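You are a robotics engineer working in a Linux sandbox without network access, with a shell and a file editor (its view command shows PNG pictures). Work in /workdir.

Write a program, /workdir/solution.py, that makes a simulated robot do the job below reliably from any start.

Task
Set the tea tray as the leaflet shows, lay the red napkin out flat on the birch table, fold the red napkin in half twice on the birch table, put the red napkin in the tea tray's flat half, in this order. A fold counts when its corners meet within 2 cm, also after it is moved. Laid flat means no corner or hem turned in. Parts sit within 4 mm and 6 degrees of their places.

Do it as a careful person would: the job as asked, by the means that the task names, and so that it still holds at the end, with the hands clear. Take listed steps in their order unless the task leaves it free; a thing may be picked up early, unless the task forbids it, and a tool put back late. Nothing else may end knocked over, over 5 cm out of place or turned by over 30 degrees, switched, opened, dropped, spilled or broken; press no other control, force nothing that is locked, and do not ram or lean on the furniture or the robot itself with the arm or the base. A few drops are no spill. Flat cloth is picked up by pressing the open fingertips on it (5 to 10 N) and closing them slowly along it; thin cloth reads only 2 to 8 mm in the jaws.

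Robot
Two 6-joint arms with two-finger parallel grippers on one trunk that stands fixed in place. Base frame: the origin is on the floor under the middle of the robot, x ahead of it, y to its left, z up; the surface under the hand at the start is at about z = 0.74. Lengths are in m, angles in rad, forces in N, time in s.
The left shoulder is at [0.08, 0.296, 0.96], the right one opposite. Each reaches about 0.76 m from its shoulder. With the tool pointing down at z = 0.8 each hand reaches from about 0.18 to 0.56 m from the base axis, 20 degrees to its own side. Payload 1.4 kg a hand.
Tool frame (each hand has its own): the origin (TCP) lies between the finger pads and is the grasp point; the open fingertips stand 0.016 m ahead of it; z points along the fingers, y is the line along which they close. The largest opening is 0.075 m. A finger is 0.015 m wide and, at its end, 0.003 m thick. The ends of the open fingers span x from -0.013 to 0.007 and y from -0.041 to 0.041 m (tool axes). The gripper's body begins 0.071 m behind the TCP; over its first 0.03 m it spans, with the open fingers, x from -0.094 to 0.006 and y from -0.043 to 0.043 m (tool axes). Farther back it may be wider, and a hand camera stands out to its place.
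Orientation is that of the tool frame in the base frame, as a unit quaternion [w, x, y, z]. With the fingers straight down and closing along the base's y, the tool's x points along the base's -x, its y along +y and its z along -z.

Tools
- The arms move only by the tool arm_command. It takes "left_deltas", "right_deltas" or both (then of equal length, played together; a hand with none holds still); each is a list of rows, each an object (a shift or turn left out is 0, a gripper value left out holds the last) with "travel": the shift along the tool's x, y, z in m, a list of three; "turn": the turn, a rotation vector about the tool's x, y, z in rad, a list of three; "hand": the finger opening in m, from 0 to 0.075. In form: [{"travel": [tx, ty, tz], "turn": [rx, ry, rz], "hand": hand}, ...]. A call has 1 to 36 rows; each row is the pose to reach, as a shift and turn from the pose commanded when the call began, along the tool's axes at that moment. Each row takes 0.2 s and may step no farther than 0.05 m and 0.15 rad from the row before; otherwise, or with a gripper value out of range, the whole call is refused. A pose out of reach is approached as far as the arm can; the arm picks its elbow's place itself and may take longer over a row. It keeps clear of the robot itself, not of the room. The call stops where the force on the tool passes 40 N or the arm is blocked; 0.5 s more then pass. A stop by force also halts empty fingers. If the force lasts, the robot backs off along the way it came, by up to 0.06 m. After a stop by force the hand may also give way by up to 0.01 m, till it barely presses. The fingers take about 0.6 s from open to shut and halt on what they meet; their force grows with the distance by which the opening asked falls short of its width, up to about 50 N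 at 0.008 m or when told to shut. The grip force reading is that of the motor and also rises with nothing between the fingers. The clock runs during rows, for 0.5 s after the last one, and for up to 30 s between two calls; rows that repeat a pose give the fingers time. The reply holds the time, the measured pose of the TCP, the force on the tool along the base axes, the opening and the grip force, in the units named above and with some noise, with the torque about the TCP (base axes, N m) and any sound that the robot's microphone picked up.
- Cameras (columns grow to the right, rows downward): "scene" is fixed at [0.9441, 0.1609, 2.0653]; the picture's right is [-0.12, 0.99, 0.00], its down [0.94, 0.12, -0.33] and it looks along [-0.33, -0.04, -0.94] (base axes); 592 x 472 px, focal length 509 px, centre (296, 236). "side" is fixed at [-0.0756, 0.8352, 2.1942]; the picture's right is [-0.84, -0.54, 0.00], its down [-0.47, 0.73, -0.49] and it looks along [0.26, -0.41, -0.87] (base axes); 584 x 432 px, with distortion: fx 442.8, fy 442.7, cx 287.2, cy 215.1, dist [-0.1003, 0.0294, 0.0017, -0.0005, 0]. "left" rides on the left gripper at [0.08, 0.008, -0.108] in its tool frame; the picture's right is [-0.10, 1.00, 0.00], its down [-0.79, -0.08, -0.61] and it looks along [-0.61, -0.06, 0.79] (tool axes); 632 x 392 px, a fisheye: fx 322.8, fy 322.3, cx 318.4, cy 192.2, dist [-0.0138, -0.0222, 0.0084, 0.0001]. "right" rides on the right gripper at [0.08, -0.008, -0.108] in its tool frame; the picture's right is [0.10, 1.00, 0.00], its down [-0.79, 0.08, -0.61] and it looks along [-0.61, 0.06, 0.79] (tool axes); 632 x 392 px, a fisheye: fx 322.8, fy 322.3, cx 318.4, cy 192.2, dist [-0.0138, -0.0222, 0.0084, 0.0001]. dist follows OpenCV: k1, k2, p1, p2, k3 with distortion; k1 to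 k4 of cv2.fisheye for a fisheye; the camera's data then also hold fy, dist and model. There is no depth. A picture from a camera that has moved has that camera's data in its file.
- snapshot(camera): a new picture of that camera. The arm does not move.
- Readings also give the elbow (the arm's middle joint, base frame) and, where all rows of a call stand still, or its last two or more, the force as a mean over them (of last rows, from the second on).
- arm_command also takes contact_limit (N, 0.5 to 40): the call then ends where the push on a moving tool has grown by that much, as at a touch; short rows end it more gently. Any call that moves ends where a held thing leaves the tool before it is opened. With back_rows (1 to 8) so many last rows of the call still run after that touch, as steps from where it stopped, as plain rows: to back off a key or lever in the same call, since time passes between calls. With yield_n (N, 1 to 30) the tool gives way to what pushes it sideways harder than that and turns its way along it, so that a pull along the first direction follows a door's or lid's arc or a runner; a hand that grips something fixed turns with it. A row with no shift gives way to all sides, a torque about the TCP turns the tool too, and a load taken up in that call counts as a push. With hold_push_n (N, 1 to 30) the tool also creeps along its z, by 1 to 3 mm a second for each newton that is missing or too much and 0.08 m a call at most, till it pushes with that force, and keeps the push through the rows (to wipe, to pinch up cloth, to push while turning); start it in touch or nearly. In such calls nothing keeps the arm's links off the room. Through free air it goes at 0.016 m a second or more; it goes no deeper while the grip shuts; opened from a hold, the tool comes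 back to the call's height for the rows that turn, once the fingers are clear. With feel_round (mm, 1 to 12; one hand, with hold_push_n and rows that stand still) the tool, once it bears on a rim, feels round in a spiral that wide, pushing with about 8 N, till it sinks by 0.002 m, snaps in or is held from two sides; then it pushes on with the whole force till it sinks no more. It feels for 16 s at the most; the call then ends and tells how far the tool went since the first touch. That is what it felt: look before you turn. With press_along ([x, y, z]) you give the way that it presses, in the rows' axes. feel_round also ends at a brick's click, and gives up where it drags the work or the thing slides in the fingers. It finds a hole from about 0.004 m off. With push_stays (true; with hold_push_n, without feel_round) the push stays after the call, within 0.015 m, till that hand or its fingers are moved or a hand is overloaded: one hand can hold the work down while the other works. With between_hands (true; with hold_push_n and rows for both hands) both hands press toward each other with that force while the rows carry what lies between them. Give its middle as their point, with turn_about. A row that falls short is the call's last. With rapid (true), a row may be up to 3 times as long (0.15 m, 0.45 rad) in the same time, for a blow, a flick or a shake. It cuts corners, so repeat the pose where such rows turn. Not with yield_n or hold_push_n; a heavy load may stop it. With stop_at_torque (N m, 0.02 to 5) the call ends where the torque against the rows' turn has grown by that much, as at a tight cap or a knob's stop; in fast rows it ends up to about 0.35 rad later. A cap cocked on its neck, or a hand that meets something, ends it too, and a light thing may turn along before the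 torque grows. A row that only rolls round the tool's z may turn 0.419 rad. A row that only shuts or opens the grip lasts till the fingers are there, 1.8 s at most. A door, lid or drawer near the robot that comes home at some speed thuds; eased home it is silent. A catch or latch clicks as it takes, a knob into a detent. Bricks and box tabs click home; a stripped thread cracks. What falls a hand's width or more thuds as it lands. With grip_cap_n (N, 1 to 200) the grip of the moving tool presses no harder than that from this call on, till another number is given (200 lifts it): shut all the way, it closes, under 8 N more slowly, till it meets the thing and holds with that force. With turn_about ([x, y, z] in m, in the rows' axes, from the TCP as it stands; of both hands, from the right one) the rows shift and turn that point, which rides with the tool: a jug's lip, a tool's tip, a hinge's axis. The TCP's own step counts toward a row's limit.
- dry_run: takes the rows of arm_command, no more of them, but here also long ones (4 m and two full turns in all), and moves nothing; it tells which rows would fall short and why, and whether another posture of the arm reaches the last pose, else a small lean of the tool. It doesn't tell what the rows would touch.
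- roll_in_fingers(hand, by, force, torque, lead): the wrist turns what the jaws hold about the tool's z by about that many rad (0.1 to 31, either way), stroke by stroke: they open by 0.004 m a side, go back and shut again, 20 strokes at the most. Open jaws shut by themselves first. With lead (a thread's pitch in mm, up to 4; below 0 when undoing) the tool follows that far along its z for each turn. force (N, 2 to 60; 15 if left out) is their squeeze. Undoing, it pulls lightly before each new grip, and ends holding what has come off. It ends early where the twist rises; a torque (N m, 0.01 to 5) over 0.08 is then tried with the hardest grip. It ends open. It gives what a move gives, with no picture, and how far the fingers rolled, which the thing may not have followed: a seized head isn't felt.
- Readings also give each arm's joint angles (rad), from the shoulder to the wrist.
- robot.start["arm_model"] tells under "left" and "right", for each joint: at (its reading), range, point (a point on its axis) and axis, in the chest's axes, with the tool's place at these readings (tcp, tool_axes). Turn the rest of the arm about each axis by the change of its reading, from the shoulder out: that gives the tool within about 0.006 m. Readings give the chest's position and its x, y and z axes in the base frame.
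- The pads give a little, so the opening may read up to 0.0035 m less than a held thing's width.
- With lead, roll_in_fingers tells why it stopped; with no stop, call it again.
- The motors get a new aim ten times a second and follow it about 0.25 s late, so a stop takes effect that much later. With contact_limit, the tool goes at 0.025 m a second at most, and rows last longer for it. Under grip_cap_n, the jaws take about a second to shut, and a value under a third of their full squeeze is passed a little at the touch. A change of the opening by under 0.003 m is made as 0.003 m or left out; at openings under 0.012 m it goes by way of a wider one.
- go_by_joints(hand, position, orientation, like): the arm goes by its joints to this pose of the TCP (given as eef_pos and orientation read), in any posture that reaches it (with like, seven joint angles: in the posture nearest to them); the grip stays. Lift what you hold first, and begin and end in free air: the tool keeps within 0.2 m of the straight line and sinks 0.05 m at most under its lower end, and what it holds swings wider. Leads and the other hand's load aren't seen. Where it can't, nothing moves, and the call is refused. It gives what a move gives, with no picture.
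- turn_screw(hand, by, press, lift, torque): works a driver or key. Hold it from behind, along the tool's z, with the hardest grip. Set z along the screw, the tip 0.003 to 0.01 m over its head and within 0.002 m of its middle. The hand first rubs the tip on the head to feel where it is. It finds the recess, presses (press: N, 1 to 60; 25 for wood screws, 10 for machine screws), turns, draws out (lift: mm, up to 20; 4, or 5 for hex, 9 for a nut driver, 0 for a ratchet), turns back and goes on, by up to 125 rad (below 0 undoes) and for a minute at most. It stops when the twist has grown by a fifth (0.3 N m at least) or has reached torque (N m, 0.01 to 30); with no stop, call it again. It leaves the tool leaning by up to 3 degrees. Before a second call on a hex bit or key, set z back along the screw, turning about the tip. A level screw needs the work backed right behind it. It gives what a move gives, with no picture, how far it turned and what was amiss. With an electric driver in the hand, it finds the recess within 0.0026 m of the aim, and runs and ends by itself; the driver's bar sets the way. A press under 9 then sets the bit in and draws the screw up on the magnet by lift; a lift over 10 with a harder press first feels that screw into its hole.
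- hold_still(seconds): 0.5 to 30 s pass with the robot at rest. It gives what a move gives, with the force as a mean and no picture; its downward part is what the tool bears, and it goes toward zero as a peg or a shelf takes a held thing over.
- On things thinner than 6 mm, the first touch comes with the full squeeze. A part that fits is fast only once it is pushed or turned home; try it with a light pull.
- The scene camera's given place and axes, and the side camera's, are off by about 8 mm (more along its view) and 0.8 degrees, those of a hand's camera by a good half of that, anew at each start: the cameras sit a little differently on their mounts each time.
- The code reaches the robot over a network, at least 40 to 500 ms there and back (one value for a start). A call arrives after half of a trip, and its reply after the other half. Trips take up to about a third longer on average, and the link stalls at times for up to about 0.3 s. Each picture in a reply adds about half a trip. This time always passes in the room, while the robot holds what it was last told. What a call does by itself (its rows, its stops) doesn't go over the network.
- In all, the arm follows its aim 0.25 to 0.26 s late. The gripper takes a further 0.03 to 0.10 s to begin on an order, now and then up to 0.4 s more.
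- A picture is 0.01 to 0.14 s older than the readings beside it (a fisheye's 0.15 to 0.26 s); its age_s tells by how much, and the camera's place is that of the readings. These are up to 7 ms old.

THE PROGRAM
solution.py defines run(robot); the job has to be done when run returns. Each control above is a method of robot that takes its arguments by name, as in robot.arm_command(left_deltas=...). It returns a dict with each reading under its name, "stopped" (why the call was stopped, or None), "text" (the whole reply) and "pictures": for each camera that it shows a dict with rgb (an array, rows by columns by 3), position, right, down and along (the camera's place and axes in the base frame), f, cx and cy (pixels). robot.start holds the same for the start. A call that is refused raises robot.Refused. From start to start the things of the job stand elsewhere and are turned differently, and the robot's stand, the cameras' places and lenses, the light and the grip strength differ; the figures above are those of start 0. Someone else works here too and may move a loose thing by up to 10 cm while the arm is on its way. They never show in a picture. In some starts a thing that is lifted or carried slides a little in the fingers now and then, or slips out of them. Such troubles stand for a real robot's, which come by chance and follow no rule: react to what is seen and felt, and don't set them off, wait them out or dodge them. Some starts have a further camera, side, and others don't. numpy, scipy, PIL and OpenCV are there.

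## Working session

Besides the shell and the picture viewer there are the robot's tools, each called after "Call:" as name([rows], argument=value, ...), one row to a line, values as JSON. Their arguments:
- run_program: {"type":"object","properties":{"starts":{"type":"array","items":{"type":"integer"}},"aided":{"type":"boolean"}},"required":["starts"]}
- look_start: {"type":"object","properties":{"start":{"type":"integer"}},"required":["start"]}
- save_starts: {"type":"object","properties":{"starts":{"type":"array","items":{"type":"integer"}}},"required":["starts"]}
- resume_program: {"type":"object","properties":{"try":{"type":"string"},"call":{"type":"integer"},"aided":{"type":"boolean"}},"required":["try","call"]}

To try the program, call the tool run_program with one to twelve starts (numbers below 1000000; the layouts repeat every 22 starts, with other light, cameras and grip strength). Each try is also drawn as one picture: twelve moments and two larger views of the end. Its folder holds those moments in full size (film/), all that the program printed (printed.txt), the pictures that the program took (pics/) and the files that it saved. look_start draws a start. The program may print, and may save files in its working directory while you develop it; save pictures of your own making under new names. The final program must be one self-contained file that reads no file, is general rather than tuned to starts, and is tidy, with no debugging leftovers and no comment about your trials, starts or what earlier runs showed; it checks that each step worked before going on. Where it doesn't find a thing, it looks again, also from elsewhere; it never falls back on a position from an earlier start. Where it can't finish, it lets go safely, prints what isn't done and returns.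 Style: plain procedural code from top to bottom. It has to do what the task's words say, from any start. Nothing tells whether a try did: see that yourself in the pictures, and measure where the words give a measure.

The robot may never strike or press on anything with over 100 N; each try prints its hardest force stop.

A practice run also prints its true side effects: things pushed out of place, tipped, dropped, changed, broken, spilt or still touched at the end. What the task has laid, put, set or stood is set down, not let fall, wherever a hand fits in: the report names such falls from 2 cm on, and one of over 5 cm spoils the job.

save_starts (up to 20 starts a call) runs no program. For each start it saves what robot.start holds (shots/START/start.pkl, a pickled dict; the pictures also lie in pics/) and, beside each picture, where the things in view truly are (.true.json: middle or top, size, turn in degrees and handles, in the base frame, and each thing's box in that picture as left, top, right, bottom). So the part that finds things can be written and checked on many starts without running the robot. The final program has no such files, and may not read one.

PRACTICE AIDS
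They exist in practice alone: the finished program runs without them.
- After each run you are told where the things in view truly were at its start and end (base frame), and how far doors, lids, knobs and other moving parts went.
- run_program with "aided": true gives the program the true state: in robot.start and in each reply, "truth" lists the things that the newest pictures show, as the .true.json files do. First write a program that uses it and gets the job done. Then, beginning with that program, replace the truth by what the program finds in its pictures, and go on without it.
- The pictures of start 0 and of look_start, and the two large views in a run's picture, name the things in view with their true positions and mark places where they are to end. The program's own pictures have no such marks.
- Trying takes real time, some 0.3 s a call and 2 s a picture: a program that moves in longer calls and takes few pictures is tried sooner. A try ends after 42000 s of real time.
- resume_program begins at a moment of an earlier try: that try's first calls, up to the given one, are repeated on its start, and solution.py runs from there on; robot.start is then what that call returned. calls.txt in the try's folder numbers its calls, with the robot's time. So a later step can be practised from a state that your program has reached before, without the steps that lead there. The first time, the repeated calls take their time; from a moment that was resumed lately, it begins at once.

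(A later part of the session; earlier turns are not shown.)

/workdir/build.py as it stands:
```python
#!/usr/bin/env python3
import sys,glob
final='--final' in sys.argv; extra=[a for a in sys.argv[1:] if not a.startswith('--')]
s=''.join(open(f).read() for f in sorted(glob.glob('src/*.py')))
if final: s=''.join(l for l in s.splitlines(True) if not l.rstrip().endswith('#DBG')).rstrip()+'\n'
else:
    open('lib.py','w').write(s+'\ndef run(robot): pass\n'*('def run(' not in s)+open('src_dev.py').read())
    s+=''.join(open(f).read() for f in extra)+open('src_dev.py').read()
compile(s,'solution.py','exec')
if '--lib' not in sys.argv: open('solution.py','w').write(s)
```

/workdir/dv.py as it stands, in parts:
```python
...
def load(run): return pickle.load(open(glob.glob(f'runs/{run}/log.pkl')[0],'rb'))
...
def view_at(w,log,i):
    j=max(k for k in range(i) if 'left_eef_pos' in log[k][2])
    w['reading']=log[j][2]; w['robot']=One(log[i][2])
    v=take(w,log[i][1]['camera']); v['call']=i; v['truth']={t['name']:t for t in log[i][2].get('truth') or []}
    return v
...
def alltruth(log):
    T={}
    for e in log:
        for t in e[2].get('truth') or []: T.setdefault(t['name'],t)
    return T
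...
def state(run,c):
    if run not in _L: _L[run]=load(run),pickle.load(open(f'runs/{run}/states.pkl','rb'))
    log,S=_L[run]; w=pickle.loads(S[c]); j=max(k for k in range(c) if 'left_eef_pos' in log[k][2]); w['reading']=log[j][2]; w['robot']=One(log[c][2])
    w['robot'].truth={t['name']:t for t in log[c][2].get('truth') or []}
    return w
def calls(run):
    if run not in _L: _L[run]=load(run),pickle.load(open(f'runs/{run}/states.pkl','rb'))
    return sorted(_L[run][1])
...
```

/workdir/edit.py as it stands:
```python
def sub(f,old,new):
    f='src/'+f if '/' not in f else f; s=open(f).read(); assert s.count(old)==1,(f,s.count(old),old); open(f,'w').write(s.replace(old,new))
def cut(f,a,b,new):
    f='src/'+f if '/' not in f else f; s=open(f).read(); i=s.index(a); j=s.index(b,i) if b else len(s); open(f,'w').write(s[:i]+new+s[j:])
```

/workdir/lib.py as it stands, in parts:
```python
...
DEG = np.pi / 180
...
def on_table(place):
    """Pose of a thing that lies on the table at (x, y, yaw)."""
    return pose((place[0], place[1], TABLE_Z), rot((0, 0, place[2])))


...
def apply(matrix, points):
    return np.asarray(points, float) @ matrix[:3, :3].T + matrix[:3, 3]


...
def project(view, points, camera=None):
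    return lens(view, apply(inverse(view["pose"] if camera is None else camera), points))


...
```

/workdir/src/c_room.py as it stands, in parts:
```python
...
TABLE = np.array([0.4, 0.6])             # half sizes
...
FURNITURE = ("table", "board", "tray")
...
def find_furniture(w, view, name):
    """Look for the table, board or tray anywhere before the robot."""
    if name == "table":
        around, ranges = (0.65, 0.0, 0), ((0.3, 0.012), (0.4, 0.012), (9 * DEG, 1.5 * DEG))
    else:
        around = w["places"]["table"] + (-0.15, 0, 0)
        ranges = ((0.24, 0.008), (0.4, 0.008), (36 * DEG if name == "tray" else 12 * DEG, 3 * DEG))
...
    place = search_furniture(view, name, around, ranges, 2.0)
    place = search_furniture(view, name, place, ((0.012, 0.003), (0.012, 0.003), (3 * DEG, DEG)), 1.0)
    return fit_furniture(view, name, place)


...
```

View /workdir/v/a.png

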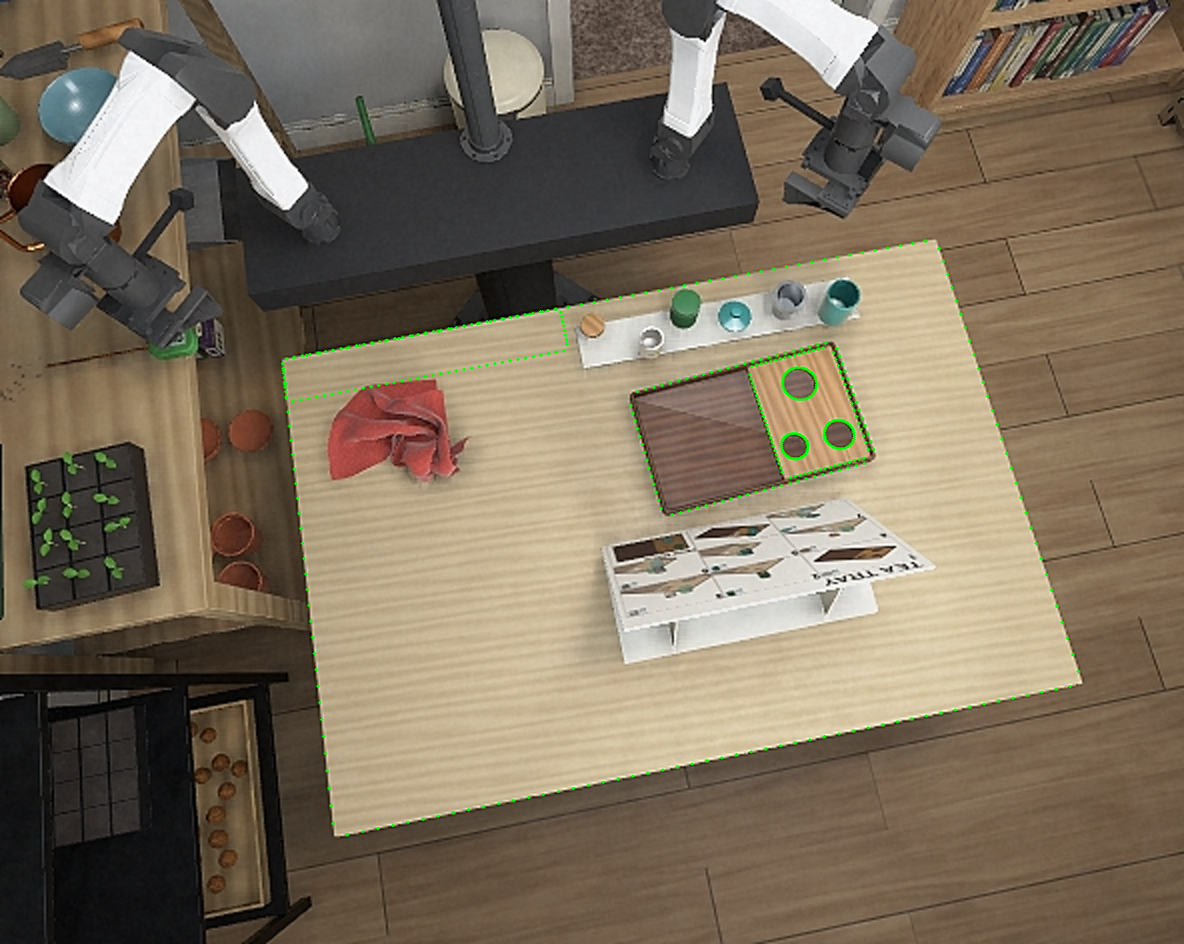

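```bash
cd /workdir && cat > /tmp/e.py <<'E'
from edit import *
sub('src/c_room.py','''        ranges = ((0.24, 0.008), (0.4, 0.008), (36 * DEG if name == "tray" else 12 * DEG, 3 * DEG))
''','''        ranges = ((0.24, 0.008), (0.4, 0.008), (36 * DEG if name == "tray" else 12 * DEG, 3 * DEG))
        x, y = TABLE - 0.012
        inside = project(view, apply(on_table(w["places"]["table"]), [(-x, -y, 0), (x, -y, 0), (x, y, 0), (-x, y, 0)]))
        view = dict(view, free=view["free"] * cv2.fillConvexPoly(0 * view["free"], np.int32(np.round(inside)), 1))
''')
E
PYTHONPATH=. python3 /tmp/e.py; ./build.py --lib >/dev/null
cat > t83.py <<'E'
from dv import *
import sys,os
from multiprocessing import Pool
def f(run):
    try:
        log=load(run); cs=calls(run)
    except Exception as e: return None
    i=[k for k,e in enumerate(log) if e[0]=='snapshot' and e[1]['camera']=='scene'][0]
    w=state(run,cs[0]); 
    for k in w['errors']: w['errors'][k]=0*w['errors'][k]
    v=view_at(w,log,i); T=alltruth(log)
    w['places']={}; out=run
    for n in FURNITURE:
        w['places'][n],s=find_furniture(w,v,n)
        out+=' %s %s %.2f'%(n,np.round((w['places'][n]-(w['places']['table'] if n!='table' else 0))[:2],3),s)
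    return out
runs=[os.path.basename(r) for a in sys.argv[1:] for r in sorted(glob.glob(f'runs/{a}_*'))]
with Pool(2) as p:
    for o in p.imap(f,runs):
        if o: print(o)
E
time python3 t83.py 111 112 113 114
```

```text
111_start220 table [0.626 0.194] 0.62 board [-0.314  0.172] 0.80 tray [-0.112  0.18 ] 1.00
111_start221 table [0.716 0.153] 0.70 board [-0.314  0.164] 0.83 tray [-0.132  0.201] 1.00
111_start222 table [0.635 0.162] 1.00 board [-0.317  0.169] 0.77 tray [-0.126  0.166] 1.00
111_start223 table [0.628 0.134] 0.63 board [-0.316  0.166] 0.75 tray [-0.121  0.151] 1.00
111_start224 table [0.72  0.119] 0.67 board [-0.321  0.173] 0.80 tray [-0.115  0.187] 1.00
111_start226 table [0.721 0.169] 0.85 board [-0.312  0.174] 0.84 tray [-0.118  0.161] 0.99
111_start228 table [0.669 0.071] 0.63 board [-0.294  0.164] 0.51 tray [-0.105  0.141] 0.65
111_start230 table [0.632 0.225] 0.97 board [-0.315  0.172] 0.85 tray [-0.12   0.159] 0.99
111_start232 table [0.665 0.114] 0.49 board [-0.315  0.171] 0.74 tray [-0.118  0.173] 1.00
111_start234 table [0.696 0.218] 0.51 board [-0.324  0.176] 0.77 tray [-0.126  0.169] 0.94
111_start236 table [0.689 0.166] 0.82 board [-0.317  0.174] 0.84 tray [-0.116  0.177] 0.98
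111_start238 table [0.612 0.116] 0.58 board [-0.32  0.16] 0.55 tray [-0.126  0.145] 0.84
112_start242 table [0.637 0.197] 0.66 board [-0.315  0.162] 0.84 tray [-0.112  0.172] 1.00
112_start243 table [0.735 0.097] 0.85 board [-0.314  0.175] 0.85 tray [-0.134  0.21 ] 1.00
112_start244 table [0.633 0.158] 0.71 board [-0.314  0.179] 0.73 tray [-0.123  0.173] 1.00
112_start245 table [0.635 0.112] 0.75 board [-0.313  0.181] 0.80 tray [-0.116  0.172] 0.91
112_start246 table [0.735 0.121] 0.49 board [-0.315  0.175] 0.75 tray [-0.114  0.184] 1.00
112_start248 table [0.728 0.175] 0.78 board [-0.314  0.168] 0.80 tray [-0.12   0.155] 0.99
112_start250 table [0.687 0.077] 0.98 board [-0.314  0.174] 0.84 tray [-0.119  0.161] 1.00
112_start252 table [0.641 0.232] 0.91 board [-0.317  0.17 ] 0.86 tray [-0.122  0.159] 0.95
112_start254 table [0.704 0.109] 0.37 board [-0.321  0.176] 0.90 tray [-0.121  0.182] 0.85
112_start255 table [0.68 0.13] 0.99 board [-0.315  0.17 ] 0.88 tray [-0.112  0.163] 1.00
112_start256 table [0.691 0.219] 0.50 board [-0.312  0.17 ] 0.75 tray [-0.117  0.155] 1.00
112_start258 table [0.665 0.157] 0.62 board [-0.317  0.165] 0.76 tray [-0.115  0.166] 0.95
113_start247 table [0.739 0.126] 0.57 board [-0.323  0.169] 0.82 tray [-0.127  0.162] 1.00
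113_start249 table [0.799 0.077] 0.68 board [-0.313  0.174] 0.86 tray [-0.111  0.206] 0.99
113_start251 table [0.622 0.193] 0.99 board [-0.318  0.167] 0.80 tray [-0.13   0.204] 1.00
113_start253 table [0.746 0.136] 0.49 board [-0.315  0.164] 0.86 tray [-0.117  0.17 ] 0.91
113_start257 table [0.642 0.118] 0.97 board [-0.316  0.174] 0.70 tray [-0.109  0.183] 1.00
Still running in the background as job /tmp/bash_jobs.1000/852ac4e19865 (pid 23933).
```

```bash
cd /workdir && cat src/f_hands.py
```

```text
# ---------------------------------------------------------------- planning moves with cloth

PINCH = 0.055                              # the opening from which a pleat is taken up
STROKE = 0.004                             # the opening with which cloth is stroked
STIFFNESS = np.array([340, 350, 350, 35, 18, 12])       # of the joints, in N m per rad
GIVE = 0.00015                             # of the links, in m per N


def fingertips(spot, azimuth, lean, level=0.0):
    """The tool's pose when its fingertips are `level` over a spot of the table."""
    axes = tool(azimuth, lean)
    return pose((spot[0], spot[1], TABLE_Z + level) - axes @ (np.clip(0.04 * lean, -0.006, 0.007), 0, TIP), axes)


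TURNS, LEANS = (values.ravel() * DEG for values in np.meshgrid(np.arange(0, 360, 15), np.r_[-30:41:10, 48]))
SLIDING = 2 * np.maximum(np.abs(LEANS) - 12 * DEG, 0) ** 2       # the fault of fingers that slide as they press
BODY_POINTS = np.vstack([HAND_POINTS[HAND_POINTS[:, 2] < -0.02], box_corners((-0.08, -0.005), (-0.035, 0.035), (-0.2,))])
# Balls (x, y, z, radius) that hold a hand and its camera.
HAND_BALLS = np.vstack([(-0.003, 0, 0.002, 0.016), (-0.012, 0, -0.025, 0.025), (-0.028, 0, -0.052, 0.033),
                        np.c_[box_corners((-0.022, -0.066), (-0.018, 0.018), (-0.095,)), [0.032] * 4],
                        (-0.044, 0, -0.13, 0.045), (0.025, 0, -0.12, 0.015), (0.05, 0, -0.12, 0.015), (0.088, 0, -0.118, 0.025)])


def arm_balls(w, hand, frames):
    """Balls that hold an arm from its elbow on, for each of many tool poses: their middles and radii."""
    arm = w["arms"][hand]
    swing, lift, elbow, bend = solve_joints(arm, frames).T[:4, :, None]
    out, pitch = np.c_[toward(arm["signs"][0] * swing[:, 0]), 0 * swing], bend + lift + elbow - np.pi / 2
    wrist = at_each(frames, arm["wrist"][None])[:, 0]
    knuckle = wrist - arm["link"] * (np.cos(pitch) * out - np.sin(pitch) * UP)
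    elbow = (arm["base"] + arm["shoulder"][0] * out + arm["shoulder"][2] * UP
             + arm["upper"] * (np.sin(lift) * out + np.cos(lift) * UP))
    links = np.concatenate([np.linspace(elbow, knuckle, 6, axis=1), np.linspace(wrist, knuckle, 2, False, axis=1)], 1)
    return np.concatenate([links, at_each(frames, HAND_BALLS[:, :3])], 1), np.r_[[0.048] * 8, HAND_BALLS[:, 3]]


def apart_marks(w, frames):
    """Marks for how far the arms keep apart, with each of the left one's tool poses and each of the right one's."""
    (left, radii), (right, _) = (arm_balls(w, hand, np.array(frames[hand])) for hand in HANDS)
    gaps = cdist(left.reshape(-1, 3), right.reshape(-1, 3)).reshape(len(left), len(radii), len(right), len(radii))
    return ((gaps - radii).min(3) - radii[:, None]).min(1) / 0.025 - 0.7


def pose_marks(w, hand, frames):
    """Marks for tool poses: 1 where the arm is well within its range and clear of things, below 0 where it isn't."""
    points = at_each(frames, BODY_POINTS)
    x, y, z = np.moveaxis(apply(inverse(on_table(w["places"]["table"])), points), -1, 0)
    leaflet, bench = np.max([-x, -0.18 - y, z - 0.28], 0).min(-1), np.maximum(y + TABLE[1] + 0.08, z - 0.2).min(-1)
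    gaps = np.min([clearance(w, points), plate_clearance(points), leaflet, bench], 0)
    return np.minimum(np.minimum(joint_room(w, hand, frames) / 0.12, gaps / 0.012), 1)


TIP_POSES = np.array([fingertips((0, 0), turn + np.pi / 2, lean, -TABLE_Z) for turn, lean in zip(TURNS, LEANS)])


def tool_choices(w, hand, spot, closing=0.0, level=0.0, roll=(0, 0, 0), which=slice(None)):
    """Poses with the fingertips on a spot, for each lean and each turn from a closing direction; and their marks."""
    frames = pose(np.r_[spot, TABLE_Z + level], rot(roll) @ rot(closing * UP)) @ TIP_POSES[which]
    return frames, pose_marks(w, hand, frames) - 0.3 * LEANS[which] ** 2


def stances(w, spots, closings, faults, level=0.0, roll=(0, 0, 0)):
    """The likeliest of each hand's tool choices, given their faults: indices, poses, and a mark for each pair.

    A hand with no spot stays where it is.
    """
    indices, frames, marks = {}, {}, {}
    for hand in HANDS:
        indices[hand], frames[hand], marks[hand] = np.zeros(1, int), aim(w, hand)[None], np.ones(1)
        if hand in spots:
            which = np.flatnonzero(faults[hand] < 1)
            poses, worth = tool_choices(w, hand, spots[hand], closings[hand], level, roll, which)
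            best = np.argsort(faults[hand][which] - worth)[:max(1, min(40, np.sum(worth > 0)))]
            indices[hand], frames[hand], marks[hand] = which[best], poses[best], worth[best]
    return indices, frames, np.minimum(np.minimum.outer(marks["left"], marks["right"]), apart_marks(w, frames))


def reaching(w, hand, target):
    """A pose in the air, with the fingers pointed farther outward if the arm needs that."""
    tip = apply(target, UP * TIP)
    axis = unit(np.cross(tip - w["arms"][hand]["base"], UP))
    pitches = np.arange(0, 80, 5) * DEG
    poses = np.tile(pose(-tip) @ target, (len(pitches), 1, 1))
    poses[:, :3] = Rotation.from_rotvec(pitches[:, None] * axis).as_matrix() @ poses[:, :3]
    poses[:, :3, 3] += tip
    return poses[(pose_marks(w, hand, poses) - 0.5 * pitches).argmax()]


def routes_of(w, starts, ends, turn, trail, steps):
    """Poses that take the hands from `starts` to `ends`, turning round each other by `turn`.

    A step is the share of the way, a shift along `trail` and a rise.
    """
    first, last = (np.mean([frame[:3, 3] for frame in frames.values()], 0) for frames in (starts, ends))
    return {hand: [starts[hand]] + [reaching(
        w, hand, pose(first + share * (last - first) + np.r_[ahead * trail, up], rot(share * turn * UP))
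        @ between(pose(-first) @ starts[hand], inverse(pose(last, rot(turn * UP))) @ ends[hand], share))
        for share, ahead, up in steps] for hand in starts}


def route_mark(w, routes):
    """A mark for moving one or both hands through their lists of poses."""
    count = max(map(len, routes.values()))
    apart_mark = np.diag(apart_marks(w, {hand: routes.get(hand, [aim(w, hand)] * count) for hand in HANDS})).min()
    return min(apart_mark, *(pose_marks(w, hand, np.array(route)).min() for hand, route in routes.items()))


def plan_carry(w, spots, closings, choices, strictness, level=0.008, swings=(0, 0)):
    """The best way to take cloth at `spots` (one per hand) and bring it to one of `choices`.

    A choice is its worth, the hands' spots and closing directions at the end, the cloth's turn, the direction in
    which it trails, the rotation vector by which the fingers are then tilted, and the steps of the route.
    `strictness` weighs the left and the right hand's keeping to their closing directions, not twisting the cloth,
    and swinging it in its own plane by no other angles than `swings` (to the left). Returns a mark and the routes.
    """
    askew = {hand: weight * wrapped(TURNS, np.pi) ** 2 + SLIDING for hand, weight in zip(HANDS, strictness)}
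    twisted = {hand: strictness[2] * wrapped(TURNS - TURNS[:, None]) ** 2
               + strictness[3] * ((LEANS - LEANS[:, None]) * np.cos(TURNS) - swing) ** 2 for hand, swing in zip(HANDS, swings)}
    taken, firsts, taking = stances(w, spots, closings, askew)
    pairs = np.argwhere(taking > 0)
    best = (-np.inf, None)
    for worth, ends, directions, turn, trail, tilt, steps in sorted(choices, key=lambda choice: -choice[0]):
        if not len(pairs) or worth + taking.max() <= best[0]:
            break
        faults = {hand: (hand in spots) * (askew[hand][:, None] + twisted[hand])[taken[hand]] for hand in HANDS}
        laid, lasts, laying = stances(w, ends, directions, {hand: faults[hand].min(0) for hand in ends}, level, tilt)
        left, right = (faults[hand][:, laid[hand]][pairs[:, side]] for side, hand in enumerate(HANDS))
        worths = worth - (left[:, :, None] + right[:, None]) / 2
        hopes = worths + np.minimum(taking[taking > 0][:, None, None], np.where(laying > 0, laying, -np.inf))
        for _ in range(3):
            pair, *last = where = np.unravel_index(hopes.argmax(), hopes.shape)
            if hopes[where] <= best[0]:
                break
            routes = routes_of(w, *({hand: frames[hand][picks[HANDS.index(hand)]] for hand in spots}
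                                    for frames, picks in ((firsts, pairs[pair]), (lasts, last))), turn, trail, steps)
            mark = route_mark(w, routes)
            if mark > 0 and min(hopes[where], worths[where] + mark) > best[0]:
                best = (min(hopes[where], worths[where] + mark), routes)
            alike = [abs(wrapped(TURNS[taken[hand][pairs[:, side]]] - TURNS[taken[hand][pairs[pair, side]]])) < 0.8
                     for side, hand in enumerate(HANDS)]
            hopes[alike[0] & alike[1]] = -np.inf
    return best


def plan_slide(w, paths, closings=None):
    """The best routes for sliding fingertips through lists of spots on the table, and a mark for them.

    `closings` gives the direction in which the fingers are to close at each spot.
    """
    count, frames, marks = max(map(len, paths.values())), {}, {}
    faults = SLIDING / 2 + 0.1 * LEANS ** 2 + bool(closings) * wrapped(TURNS, np.pi) ** 2
    for hand in HANDS:
        frames[hand], marks[hand] = np.tile(aim(w, hand), (count, 1, 1, 1)), np.ones(1)
        if hand in paths:
            poses, worths = zip(*(tool_choices(w, hand, *stop) for stop in zip(paths[hand], closings or [0] * count)))
            worth = np.min(worths, 0)
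            worth = np.where(worth > -0.1, 0.1 * worth + np.minimum(worth, 0.5) - faults, -np.inf)
            best = np.argsort(-worth)[:60]
            frames[hand], marks[hand] = np.array(poses)[:, best], worth[best]
    gaps = np.min([apart_marks(w, {hand: frames[hand][stop] for hand in HANDS}) for stop in range(count)], 0)
    pairs = np.minimum(np.where(gaps > 0, gaps, -np.inf), np.minimum.outer(*marks.values())) + 0.01 * np.add.outer(*marks.values())
    picks = dict(zip(HANDS, np.unravel_index(pairs.argmax(), pairs.shape)))
    return pairs.max(), {hand: list(frames[hand][:, picks[hand]]) for hand in paths}


def go_high(w, targets, width, level=TRAVEL_Z):
    """Take hands to their poses by the high route: together, or one by one where they might meet. True if they are there."""
    for way in ((1, 0, 0), (0, 1, 0.5), (1, 1, 1), None):
        routes = {hand: high_route(w, hand, target, level) for hand, target in targets.items()}
        turns = [list(routes)]
        if len(routes) > 1:
            marks = np.minimum(apart_marks(w, {hand: [aim(w, hand)] + routes[hand] for hand in HANDS}), 2)
            orders = [np.diag(marks), np.r_[marks[:, 0], marks[-1]], np.r_[marks[0], marks[:, -1]]]
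            turns = [turns, [["left"], ["right"]], [["right"], ["left"]]][np.argmax([order.mean() for order in orders])]
        if all([move_hands(w, {hand: routes[hand] for hand in turn}, grips={hand: width for hand in turn}, rest=1)
                for turn in turns]):
            return True
        for hand in targets if way else ():
            outward = np.multiply(way, (1, np.sign(w["arms"][hand]["base"][1]), 1))
            move(w, hand, shifted(aim(w, hand), 0.04 * outward), speed=0.08)
    return False


# ---------------------------------------------------------------- handling cloth

def settle(w, hands=HANDS):
    come_to_rest(w)
    w["commanded"].update({hand: read_pose(w, hand) for hand in hands})


def tip_of(frame):
    return apply(frame, UP * TIP)


def has_cloth(w, hand):
    return 0.0009 < opening(w, hand) < 0.02


def cloth_shift(w, view, red, spot):
    """How far the cloth round a spot lies from where a map has it, as a picture shows it; also how well that fits."""
    xs, ys = map_axes(w)
    row, column = int((spot[0] - xs[0]) / CELL), int((spot[1] - ys[0]) / CELL)
    seen = np.pad(red_map(w, view), 100)[row + 60:row + 141, column + 60:column + 141]
    known = np.pad(red, 100)[row + 35:row + 166, column + 35:column + 166]
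    fits = cv2.matchTemplate(known, seen, cv2.TM_CCORR) / max(1, np.abs(seen).sum())
    shifts = -grid((25 * CELL, CELL), (25 * CELL, CELL))
    best = np.argmax(fits.ravel() - np.linalg.norm(shifts, axis=1))
    return shifts[best], fits.ravel()[best]


def hover(w, targets, red, width, smooth=False):
    """Bring the fingertips over their poses on the cloth. Returns the poses as corrected by a look, or None if the
    cloth isn't as the map has it. A `smooth` napkin's outline tells each hand exactly where it is."""
    if not go_high(w, {hand: shifted(target, 0.06 * UP) for hand, target in targets.items()}, width):
        return None
    come_to_rest(w)
    if smooth and has_moved(w, red):
        return None
    targets, hems = dict(targets), hems_of(napkin_outline(w, red))
    for hand, target in targets.items():
        view = look(w, hand, *[hems] * smooth)
        shift, fits = cloth_shift(w, view, red, tip_of(target))
        print("  cloth shift", hand, np.round(shift * 1000), round(float(fits), 2))  #DBG
        if fits < 0.7:
            return None
        targets[hand] = target if smooth else shifted(target, np.r_[shift, 0])
    for level in (0.025, 0.011)[:1 + smooth]:
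        if not move_hands(w, {hand: [shifted(target, level * UP)] for hand, target in targets.items()}, 0.04):
            return None
        settle(w, targets)
    return targets


def has_moved(w, red):
    """Whether the napkin now shows where a map has none of it."""
    fresh = (red_map(w, take(w, w["fixed"][0])) > 0) & (cv2.dilate(red, np.ones((7, 7), np.uint8)) < 0)
    print("  fresh red", fresh.sum() * CELL ** 2 * 1e4)  #DBG
    return fresh.sum() * CELL ** 2 > 0.0008


def pressing(w, hand, frame, force):
    """The pose to ask for so that fingertips that touch the table in a pose press straight down on it."""
    arm = w["arms"][hand]
    q = solve_joints(arm, frame)
    heights = np.array([tip_of(forward(arm, q + step)[0])[2] for step in 1e-4 * np.eye(7, 6)])
    bent = forward(arm, q - force * (heights[:6] - heights[6]) / 1e-4 / STIFFNESS)[0]
    return shifted(bent @ inverse(forward(arm, q)[0]) @ frame, -GIVE * force * UP)


def press(w, targets, force):
    """Press fingertips on the cloth, from just over it, both alike. Returns the poses in which they touch it."""
    touching, aims = dict(targets), dict(targets)
    print("  above", {hand[0]: np.round((tip_of(hand_pose(w, hand)) - tip_of(targets[hand])) * 1000, 1) for hand in targets})  #DBG
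    for push in np.multiply(force, (0.5, 0.8, 1.1)):
        move_hands(w, {hand: [pressing(w, hand, frame, push)] for hand, frame in aims.items()}, 0.03, rest=2)
        for hand, frame in touching.items():
            now, tip = hand_pose(w, hand), tip_of(aims[hand])
            off = tip_of(now) - tip_of(frame)
            rise, levelling = (off[2] + GIVE * push) * UP, rot(0.7 * now[2, 1] * np.cross(UP, now[:3, 1]))
            touching[hand] = shifted(frame, rise)
            aims[hand] = pose(tip + rise - off * (0.7, 0.7, 0), levelling) @ shifted(aims[hand], -tip)
        print("  press", {hand[0]: (np.round((tip_of(hand_pose(w, hand)) - tip_of(targets[hand])) * 1000, 1), w["reading"][hand + "_ft_force"][2], round(float(np.arcsin(hand_pose(w, hand)[2, 1]) / DEG), 1)) for hand in targets})  #DBG
    return touching


def pinch(w, targets, force):
    """Press open fingertips on the cloth and close them slowly along it. Returns each hand's pressing pose and its
    opening before."""
    touching = press(w, targets, force)
    pressed = {hand: (aim(w, hand), opening(w, hand)) for hand in targets}
    for share in np.r_[np.linspace(0, 1, 8)[1:], 1]:
        play(w, {hand: [frame] for hand, (frame, _) in pressed.items()},
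             {hand: (1 - share) * width for hand, (_, width) in pressed.items()}, grip_cap_n=200)
    print("  pinch", {hand[0]: (opening(w, hand), np.round((tip_of(hand_pose(w, hand)) - tip_of(touching[hand])) * 1000, 1)) for hand in touching})  #DBG
    move_hands(w, {hand: [shifted(frame, 0.003 * UP)] for hand, frame in touching.items()}, 0.05)
    return pressed


def unpinch(w, pressed):
    """Let pleats go by opening the fingers while they press on them, which spreads them out again."""
    pressed = {hand: pressed[hand] for hand in pressed if has_cloth(w, hand)}
    if pressed:
        shares = np.r_[0, np.linspace(0, 1, 8)]
        move_hands(w, {hand: [frame] for hand, (frame, _) in pressed.items()}, 0.03)
        play(w, {hand: [frame] * len(shares) for hand, (frame, _) in pressed.items()},
             {hand: shares * width for hand, (_, width) in pressed.items()})
        move_hands(w, {hand: [shifted(hand_pose(w, hand), 0.008 * UP)] for hand in pressed}, 0.05)


def withdraw(w, hands, width=0.02):
    """Open the fingers a little and draw them back from the cloth."""
    play(w, {hand: [aim(w, hand)] * 2 for hand in hands}, {hand: max(width, opening(w, hand)) for hand in hands})
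    routes = {}
    for hand in hands:
        ways = unit(np.linspace(-aim(w, hand)[:3, 2], UP + (0.4, 0, 0), 6))
        frames = near_poses(aim(w, hand), 0.05 * ways)
        routes[hand] = [frames[np.argmax(np.minimum(pose_marks(w, hand, frames), 0.5) - 0.02 * np.arange(6))]]
    move_hands(w, routes, speed=0.06)
    settle(w, hands)


def let_down(w, hands, trail, width=0.04):
    """Let go of a crease: the finger on the side where the cloth trails stays, the other one moves away over the table."""
    shares, paths = np.linspace(0, 1, 6)[1:], {}
    for hand in hands:
        closing = aim(w, hand)[:3, 1]
        away = np.r_[-np.sign(closing[:2] @ trail) * closing[:2], abs(closing[2])]
        paths[hand] = [shifted(aim(w, hand), share * width / 2 * away) for share in shares]
    play(w, paths, {hand: shares * width for hand in hands})
    withdraw(w, hands)


def take_cloth(w, red, routes, force, width=PINCH, smooth=False):
    """Pinch the cloth where the routes begin. True if each hand holds it; else it is left lying."""
    targets = hover(w, {hand: route[0] for hand, route in routes.items()}, red, width, smooth)
    if targets is None:
        return False
    pressed = pinch(w, targets, force)
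    if holding(w, routes):
        return True
    unpinch(w, pressed)
    withdraw(w, list(routes))
    return False


def slide(w, red, options, closings=None):
    """Press fingertips on the cloth and slide it along the table. Of the `options`, each a list of spots per hand,
    an early one that is well within reach is taken. With `closings` the fingers are open. True if it was done."""
    plans = [plan_slide(w, paths, closings) for paths in options]
    mark, routes = plans[np.argmax([plan[0] - 0.03 * rank for rank, plan in enumerate(plans)])]
    print("  slide", round(mark, 2), describe(routes), {h[0]: np.round(table_coords(w, [apply(p, UP * TIP)[:2] for p in r]), 2).tolist() for h, r in routes.items()})  #DBG
    width = OPEN if closings else STROKE
    targets = mark > -np.inf and hover(w, {hand: route[0] for hand, route in routes.items()}, red, width)
    if not targets or not move_hands(w, {hand: [shifted(targets[hand], 0.006 * UP)] for hand in routes}, 0.04):
        return False
    for hand, route in routes.items():
        lagging = route[:-1] + [shifted(route[-1], 0.01 * unit(route[-1][:3, 3] - route[-2][:3, 3]))]
        routes[hand] = [shifted(step, (aim(w, hand) - route[0])[:3, 3]) for step in lagging]
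    length = sum(max(apart(*route[leg:leg + 2])[0] for route in routes.values()) for leg in range(len(lagging) - 1))
    paths = rows_along(routes, max(0.04, length / 5))
    done = play(w, {hand: routes[hand][:1] * 7 + path[:29] for hand, path in paths.items()}, hold_push_n=3)
    withdraw(w, list(routes), width)
    return done


def span(w, where):
    return np.subtract(*(apply(where(w, hand), UP * TIP) for hand in HANDS))


def pull_taut(w, routes, lag):
    """Part the hands till the cloth holds them back by `lag`; returns the routes, kept that far apart."""
    settle(w)
    for _ in range(7):
        step = 0.007 * unit(span(w, aim))
        move_hands(w, {hand: [shifted(aim(w, hand), side * step)] for hand, side in zip(HANDS, (1, -1))}, 0.05, rest=3)
        if np.linalg.norm(span(w, aim)) - np.linalg.norm(span(w, hand_pose)) > lag or not holding(w, HANDS):
            break
    planned = np.subtract(*(apply(routes[hand][-1], UP * TIP) for hand in HANDS))
    step = (unit(planned) * np.linalg.norm(span(w, aim)) - planned) / 2
    print("  taut", _, np.round(np.linalg.norm([span(w, aim), span(w, hand_pose), planned], axis=1) * 1000))  #DBG
    return {hand: [shifted(frame, side * step) for frame in routes[hand]] for hand, side in zip(HANDS, (1, -1))}


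def holding(w, hands):
    return all(has_cloth(w, hand) for hand in hands)


def carry(w, routes, speed, lag=0):
    """Follow routes with the cloth, pulling it taut at their highest step. True if it was held all the way.

    If it slips from one hand, the other still lays it down.
    """
    top = 1 + max(range(len(routes["left" if "left" in routes else "right"])),
                  key=lambda index: round(min(apply(route[index], UP * TIP)[2] for route in routes.values()), 2) + index * 1e-4)
    done = move_hands(w, {hand: route[1:top] for hand, route in routes.items()}, speed, rest=2)
    routes = {hand: route[top:] for hand, route in routes.items()}
    if lag and holding(w, routes):
        routes = pull_taut(w, routes, lag)
    shot(w, "hang", list(routes))  #DBG
    for _ in range(3):
        if move_hands(w, routes, 0.8 * speed, rest=2):
            return done and holding(w, routes)
        done, routes = False, {hand: route[-1:] for hand, route in routes.items()}
    return False
```

```bash
cd /workdir && cat src/h_fold.py src/z_run.py
```

```text
# ---------------------------------------------------------------- folding

BITE = 0.018                               # a pleat reaches this far up between the fingers
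HANG = SIDE / 2 - BITE                     # how far the hems hang below the fingertips
RIDGE = 0.061                              # for the second fold, the first crease's middle is lifted this high,
RIDGE_INSET = 0.039                        # and the ridge is taken this far from the hems,
RIDGE_SLOPE = 13 * DEG                     # where it falls by this much
RIDGE_BITE = 0.038                         # and reaches this far up between the fingers
RIDGE_OPENING = 0.045
TWO_LAYERS = 0.0017                        # a pleat of two layers reads thicker than this,
WHOLE_RIDGE = 0.0023                       # and so does their ridge
SPREAD = 0.006


def lifted_to(far):
    """Steps that lift cloth by its crease till it hangs free, and carry it to `far` from where it is to end."""
    high = HANG + 0.035
    return [(0, 0, 0.4 * high), (0, 0, 0.8 * high)] + [(share, share * far, high) for share in (0.25, 0.5, 0.75, 1)]


def first_fold_places(w):
    """Ways to lay the first fold: the crease is drawn toward the robot's left, and some way on so that no hem stays
    rolled under. Each is (worth, the crease's middle, the direction across it, trailing sign, tip-over, steps)."""
    descent = np.array([(1, 1, 1), (1, 0.76, 0.84), (1, 0.5, 0.58), (1, 0.25, 0.28), (1, 0.09, 0.06), (1, 0, 0)])
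    places = []
    for ahead, aside, across in grid((0.08, 0.02), (0.09, 0.03), (15 * DEG, 15 * DEG)) + (0.16, -0.25, -60 * DEG):
        middle = table_spot(w, ahead, aside)
        things, edges = free_room(w, rim_of(middle + 0.04 * toward(across), across, (SIDE / 4 + 0.04, SIDE / 2)))
        if things > 0.005 and edges > -0.07:
            spots = {"left": middle - (SIDE / 4 - 0.011) * toward(across),
                     "right": middle + (SIDE / 4 - RIDGE_INSET) * toward(across)}
            worth = 1.5 * taking_mark(w, spots, across + np.pi / 2)
            worth += 0.5 * aside - 5 * max(0, 0.025 - things) - 3 * max(0, 0.01 - edges)
            places += [(worth + 6 * far, middle - (SIDE / 4 - BITE) * toward(across), across, 1, 35 * DEG,
                        lifted_to(far) + list(descent * (1, far, HANG))) for far in (0.2, 0.24)]
    return places


def second_fold_places(w):
    """Ways to lay the second fold: it is drawn up over the table's near edge, which sweeps all four layers back."""
    places = []
    for ahead, aside, across, tip_over in grid((0.03, 0.015), (0.06, 0.03), (15 * DEG, 15 * DEG), (20 * DEG, 20 * DEG)):
        ahead, across, tip_over = ahead + 0.15, across + 15 * DEG, tip_over + 10 * DEG
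        crease = table_spot(w, ahead, aside - 0.24)
        things, edges = free_room(w, rim_of(crease - (SIDE / 4 - BITE) * toward(across), across, (SIDE / 4, SIDE / 4)))
        behind = min(0.045 + SIDE / 4 * np.sin(across), table_spot(w, 0, aside - 0.24)[0] - PLATE[0] - 0.022)
        far = (ahead + behind) / np.cos(across)
        if things > 0.01 and behind > 0.02 + SIDE / 4 * np.sin(across):
            worth = -0.5 * abs(tip_over - 10 * DEG) - across + 2 * aside - 10 * max(0, 0.005 - edges) - 5 * max(0, 0.04 - things)
            corner = crease + 0.03 * toward(across + np.pi / 2)
            worth += np.clip(taking_mark(w, {"left": corner}, across + 135 * DEG), -1, 0.4)
            steps = lifted_to(far) + [(1, far, HANG - 0.03), (1, 0.02, 0.02), (1, 0, 0)]
            places.append((worth, crease, across, -1, tip_over, steps))
    return places


def middle_line(middles, first, inset):
    """The hands' spots on the line from the middle of a side to the middle of the opposite one."""
    left, right = middles[first], middles[first - 2]
    along = unit(left - right)
    return {"left": left - inset[0] * along, "right": right + inset[1] * along}


def plan_fold(w, lines, places, stiffness, slope=0):
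    """The best way to fold along one of `lines` (the hands' spots on it) onto one of `places`: a mark and the routes.

    `stiffness` weighs not twisting the cloth and not swinging it in its own plane.
    """
    plans = []
    for spots in lines:
        along = spots["left"] - spots["right"]
        closing, reach = bearing(along) - np.pi / 2, np.linalg.norm(along) / 2
        choices = [(worth, crease_spots(middle, across, reach), {hand: across for hand in HANDS},
                    wrapped(across - closing), sign * toward(across), tipped(across, sign * tip_over), steps)
                   for worth, middle, across, sign, tip_over, steps in places]
        plans.append(plan_carry(w, spots, {hand: closing for hand in HANDS}, choices, (30, 30, *stiffness),
                                swings=(0, -slope)))
    return max(plans, key=lambda plan: plan[0])


def trail_of(route):
    """The direction in which cloth trails at the end of a route."""
    return unit(tip_of(route[-2])[:2] - tip_of(route[-1])[:2])


def lay_crease(w, routes, lag):
    """Lay a held crease down with both halves trailing, and let go."""
    carry(w, routes, 0.1, lag)
    w["trail"] = trail_of(routes["left"])
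    shot(w, "laid", HANDS)  #DBG
    let_down(w, HANDS, w["trail"])


def plan_first_fold(w, middles):
    return plan_fold(w, [middle_line(middles, first, (0.018, 0.018)) for first in range(4)], first_fold_places(w), (3, 2))


def first_fold(w, red, outline):
    """Fold the flat napkin by the middles of two opposite hems; if they are hard to reach, only move it nearer.

    True if it was lifted.
    """
    mark, routes = plan_first_fold(w, side_middles(outline))
    print("  fold", round(mark, 2), routes and describe(routes))  #DBG
    if not routes:
        askew = wrapped(bearing(sides_of(four_corners(outline))[0]) - w["places"]["table"][2], np.pi / 2)
        shift_napkin(w, red, outline, table_spot(w, SIDE / 2 + 0.02, MIDDLE + 0.03), -askew)
    if not routes or not take_cloth(w, red, routes, 8, smooth=True):
        return False
    lay_crease(w, routes, 0.012)
    return True


def see_folded(w):
    """The map of the folded napkin and its outline, with a corner that hangs over the table's near edge filled in."""
    red, outline = see_napkin(w)
    seen = outline[table_coords(w, outline)[:, 0] > 0.006]
    whole = evenly_spaced(four_corners(seen)[[0, 1, 2, 3, 0]])
    ahead = table_coords(w, whole)[:, 0]
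    if ahead.min() < -0.008:
        points = np.vstack([seen, whole[ahead <= 0.006]])
        outline = evenly_spaced(points[np.argsort(bearing(points - points.mean(0)))])
    return red, outline


def creased_side(w, outline):
    """Which side of the folded napkin is the crease that the hands last held."""
    middles = side_middles(outline)
    return np.argmin(unit(middles - middles.mean(0)) @ w["trail"])


def plan_second_fold(w, line):
    for stiffness in ((30, 12), (3, 12), (3, 4), (3, 1)):
        mark, routes = plan_fold(w, [line], second_fold_places(w), stiffness, RIDGE_SLOPE)
        if routes:
            break
    return mark, routes


def regrip(w, hand, by):
    """Loosen the fingers round a standing pleat, move them along it and shut them again."""
    set_grip(w, hand, 0.014)
    move(w, hand, shifted(aim(w, hand), by), speed=0.03, rest=1)
    for _ in range(2):
        set_grip(w, hand, 0, 1)
    print("  regrip", opening(w, hand))  #DBG


def take_ridge(w, left, right):
    """Lift the crease with the left hand and close the right one on the ridge; if it doesn't hold both layers, draw the
    ridge up farther and try again. `left` and `right` are the hands' poses on the flat cloth."""
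    along = unit(tip_of(right) - tip_of(left))
    for drag in (0, 0.012, 0.024):
        move(w, "left", shifted(left, (RIDGE + drag / 3) * UP + (0.008 - drag) * along), speed=0.05, rest=2)
        shot(w, "ridge", ["right"])  #DBG
        ridge = shifted(right, 0.007 * UP - (0.008 + drag) * along)
        move(w, "right", shifted(ridge, 0.03 * UP + 0.01 * along), shifted(ridge, 0.004 * UP), speed=0.05)
        settle(w, ["right"])
        move(w, "right", ridge, speed=0.03, rest=2)
        for width in (0.022, 0.01, 0, 0):
            play(w, {"right": [ridge]}, {"right": width})
        shot(w, "took", ["right"])  #DBG
        if opening(w, "right") > WHOLE_RIDGE or drag > 0.02:
            return
        set_grip(w, "right", RIDGE_OPENING, 4)
        move(w, "right", shifted(ridge, 0.04 * UP + 0.02 * along), speed=0.05)


def second_fold(w, red, outline, inset):
    """Fold the halved napkin across. Fingers pressed on its open side would take up the top layer only, so the left
    hand lifts the middle of the crease, `inset` from it, and the right one takes the ridge that this raises in both layers.

    True if the left hand closed on nothing.
    """
    line = middle_line(side_middles(outline), creased_side(w, outline), (inset, RIDGE_INSET))
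    mark, routes = plan_second_fold(w, line)
    print("  fold", round(mark, 2), routes and describe(routes))  #DBG
    targets = routes and hover(w, {hand: route[0] for hand, route in routes.items()}, red, PINCH, True)
    if not targets:
        return False
    left, right = (targets[hand] for hand in HANDS)
    along = unit(tip_of(right) - tip_of(left))
    move(w, "right", shifted(right, 0.06 * UP + 0.03 * along), speed=0.08, grip=RIDGE_OPENING)
    pinch(w, {"left": left}, 9)
    for _ in range(2):
        if has_cloth(w, "left") and opening(w, "left") < TWO_LAYERS:
            regrip(w, "left", -0.007 * along - 0.001 * UP)
            left = shifted(left, -0.007 * along)
    if not has_cloth(w, "left"):
        withdraw(w, HANDS)
        return True
    take_ridge(w, left, right)
    spare = apart(left, targets["left"])[0]
    hangs = [-UP] * (len(routes["right"]) - 2) + [np.r_[trail_of(routes["left"]), 0]] * 2
    routes["right"] = [shifted(frame, (RIDGE_BITE - BITE) * way + (spare + SPREAD) * unit(tip_of(frame) - tip_of(other)))
                       for frame, other, way in zip(routes["right"], routes["left"], hangs)]
    lay_crease(w, routes, 0)
    return False


# ---------------------------------------------------------------- putting the napkin in the tray

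CORNER_INSET = 0.025                       # the folded napkin is taken this far from its closed corner
INTO_TRAY = [(0, 0, 0.035), (0.3, 0.08, 0.07), (1, 0.27, 0.07), (1, 0.2, 0.07), (1, 0.1, 0.05), (1, 0.03, 0.02), (1, 0, 0)]


def tray_places(w, inward):
    """Ways to draw the folded napkin by its closed corner over the tray's near right corner into the flat half."""
    tray = w["places"]["tray"]
    trail, places = tray[2] - 135 * DEG, []
    for margin in (0.024, 0.031, 0.038):
        corner = apply(on_table(tray), (TRAY_INSIDE[0] - margin, INSERT_EDGE - margin, 0))[:2]
        for tilt in np.array([0, 15, 30]) * DEG:
            places.append((-20 * margin - 0.3 * tilt, {"left": corner + CORNER_INSET * toward(trail)},
                           {"left": trail + np.pi / 2}, wrapped(trail - inward), toward(trail),
                           tipped(trail + np.pi / 2, tilt), INTO_TRAY))
    return places


def closed_corner(w, corners):
    """Which corner of the twice folded napkin is the middle of the cloth."""
    return np.argmin(unit(corners - corners.mean(0)) @ turned(w["trail"], np.pi / 4))


def plan_to_tray(w, corner, inward):
    return plan_carry(w, {"left": corner + CORNER_INSET * toward(inward)}, {"left": inward + np.pi / 2},
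                      tray_places(w, inward), (8, 8, 3, 0.05), TRAY_FLOOR + 0.005)


def draw_into_tray(w, red, outline):
    """Squeeze the folded napkin's closed corner, which holds all four layers, and draw it into the tray."""
    corners = four_corners(outline)
    closed = closed_corner(w, corners)
    mark, routes = plan_to_tray(w, corners[closed], bearing(corners[closed - 2] - corners[closed]))
    print("  to tray", round(mark, 2), routes and describe(routes))  #DBG
    if routes and take_cloth(w, red, routes, 5, OPEN, True):
        shot(w, "taken", ["left"])  #DBG
        carry(w, routes, 0.08)
        shot(w, "laid", ["left"])  #DBG
        withdraw(w, ["left"], 0.035)


# ---------------------------------------------------------------- the job

STEPS = ("set the tea tray", "lay the napkin flat", "fold it in half", "fold it in half again", "put it in the tray")


def is_folded(outline, lengths, leeway):
    """Whether an outline has four straight sides, each at most a little longer than its share of `lengths`."""
    corners = four_corners(outline)
    spare = np.sort(np.linalg.norm(sides_of(corners), axis=1)) - np.array(lengths) * SIDE
    return np.abs(beyond(corners, outline)).max() < leeway and -2.5 * leeway < spare.min() and spare.max() < 1.2 * leeway


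def is_half(outline):
    return is_folded(outline, (0.5, 0.5, 1, 1), 0.017)


def is_quarter(outline):
    return is_folded(outline, (0.5, 0.5, 0.5, 0.5), 0.022)


def is_in_tray(w, outline):
    ahead, aside = turned(outline - w["places"]["tray"][:2], -w["places"]["tray"][2]).T
    return max(np.abs(ahead).max() - TRAY_INSIDE[0], aside.max() - INSERT_EDGE, -aside.min() - TRAY_INSIDE[1]) < 0.012


def open_again(w, red, outline):
    """Undo folds that came out badly, by the top layer on the side away from the last crease."""
    area, corners, tips = area_of(outline) / SIDE ** 2, four_corners(outline), tips_of(outline)
    crease = creased_side(w, outline)
    if 0.42 < area < 0.65 and lay_by_best_hem(w, red, outline, [(1, tips[crease - 2], tips[crease - 1])], 0.02):
        return
    if area < 0.65:
        closed = closed_corner(w, corners)
        shake_out(w, red, corners[closed - 2] + 0.05 * unit(corners[closed] - corners[closed - 2]))


def fold_once(w):
    """Lay the napkin flat and fold it in half. Returns its map and its outline."""
    for _ in range(5):
        w["steps done"] = 1
        red, outline = lay_flat(w)
        w["steps done"] = 2
        if first_fold(w, red, outline):
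            red, outline = see_folded(w)
            tell(w, "fold1", outline)  #DBG
            if is_half(outline):
                w["steps done"] = 3
                return red, outline
            raise RuntimeError("bad first fold")  #DBG
            open_again(w, red, outline)
    raise RuntimeError("the napkin could not be folded in half")


def fold_twice(w):
    """Lay the napkin flat and fold it in half twice."""
    for _ in range(3):
        (red, outline), inset = fold_once(w), 0.011
        for _ in range(4):
            inset += 0.004 * second_fold(w, red, outline, inset)
            red, outline = see_folded(w)
            tell(w, "fold2", outline)  #DBG
            if not is_half(outline):
                break
        if is_quarter(outline):
            w["steps done"] = 4
            return
        raise RuntimeError("bad second fold")  #DBG
        open_again(w, red, outline)
    raise RuntimeError("the napkin could not be folded a second time")


def check_tray(w):
    """Look at the tray again, and at the uppermost parts in it."""
    place, share = search_tray(take(w, w["fixed"][0]), w["places"]["tray"])
    print("  tray", place - w["places"]["tray"], share)  #DBG
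    if share > 0.5 and np.linalg.norm(place - w["places"]["tray"]) > 0.015:
        move_tray(w, place)
    covered = [part.get("on") for part in PARTS.values()]
    doubtful = [name for name in PARTS if name not in covered]
    for target in calibration_poses(w)["left"][4:]:
        if doubtful and travel(w, "left", target):
            view, parts = look(w, "left"), w["parts"]
            doubtful = [name for name in doubtful if not see_seated(dict(w, parts=dict(parts)), view, name)]
    park(w)
    if doubtful:
        print("Not done: the " + " and the ".join(doubtful) + " no longer seem to sit right in the tray.")


def put_in_tray(w):
    red, outline = see_folded(w)
    for _ in range(4):
        draw_into_tray(w, red, outline)
        red, outline = see_folded(w)
        tell(w, "tray", outline)  #DBG
        if not is_folded(outline, (0.5, 0.5, 0.5, 0.5), 0.035):
            raise RuntimeError("the napkin came unfolded on its way to the tray")
        if is_in_tray(w, outline):
            return
    raise RuntimeError("the napkin could not be brought into the tray's flat half")


def empty_hands(w):
    """Set down whatever the hands hold, and take them out of the way."""
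    settle(w)
    for hand in HANDS:
        if hand in w["held"]:
            put_aside(w, hand)
        elif has_cloth(w, hand):
            here = aim(w, hand)
            move(w, hand, shifted(here, (TABLE_Z + 0.02 - tip_of(here)[2]) * UP), speed=0.05, contact_limit=8)
            withdraw(w, [hand])
    park(w)


def run(robot):
    w = make_world(robot)
    try:
        set_tray(w, calibrate(w))
        fold_twice(w)
        check_tray(w)
        put_in_tray(w)
    except Exception as trouble:
        traceback.print_exc(file=sys.stdout)  #DBG
        print(f"Stopped: {trouble}. Not done: {', '.join(STEPS[w['steps done']:])}.")
        try:
            empty_hands(w)
        except robot.Refused as refusal:
            print(f"The hands could not be taken out of the way: {refusal}")
```

```bash
cd /workdir && kill -- -$(cat /tmp/bash_jobs.1000/852ac4e19865/pid); sed -i "s/runs\/{a}_\*/runs\/{a}*/" t83.py; time python3 t83.py 114_start286; uptime; ps aux --sort=-%cpu | head -5 | cut -c1-200
```

```text
114_start286 table [0.639 0.2  ] 0.64 board [-0.321  0.165] 0.78 tray [-0.117  0.176] 1.00
 00:25:45 up 1 day, 21:20,  0 users,  load average: 0.08, 0.28, 0.29
USER       PID %CPU %MEM    VSZ   RSS TTY      STAT START   TIME COMMAND
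root         1  0.3  0.3  67568 15852 ?        S<Ll Jan01  10:02 /process_api --firecracker-init --addr 0.0.0.0:2024 --max-ws-buffer-size 32768 --block-local-connections --log-vsock-port 5002 --contro
root     23314  0.0  0.0      0     0 ?        I    Jan02   0:00 [kworker/1:2-cgroup_pidlist_destroy]
root        15  0.0  0.0      0     0 ?        I    Jan01   0:19 [rcu_preempt]
real	0m5.579s
user	0m4.879s
sys	0m0.728s
```

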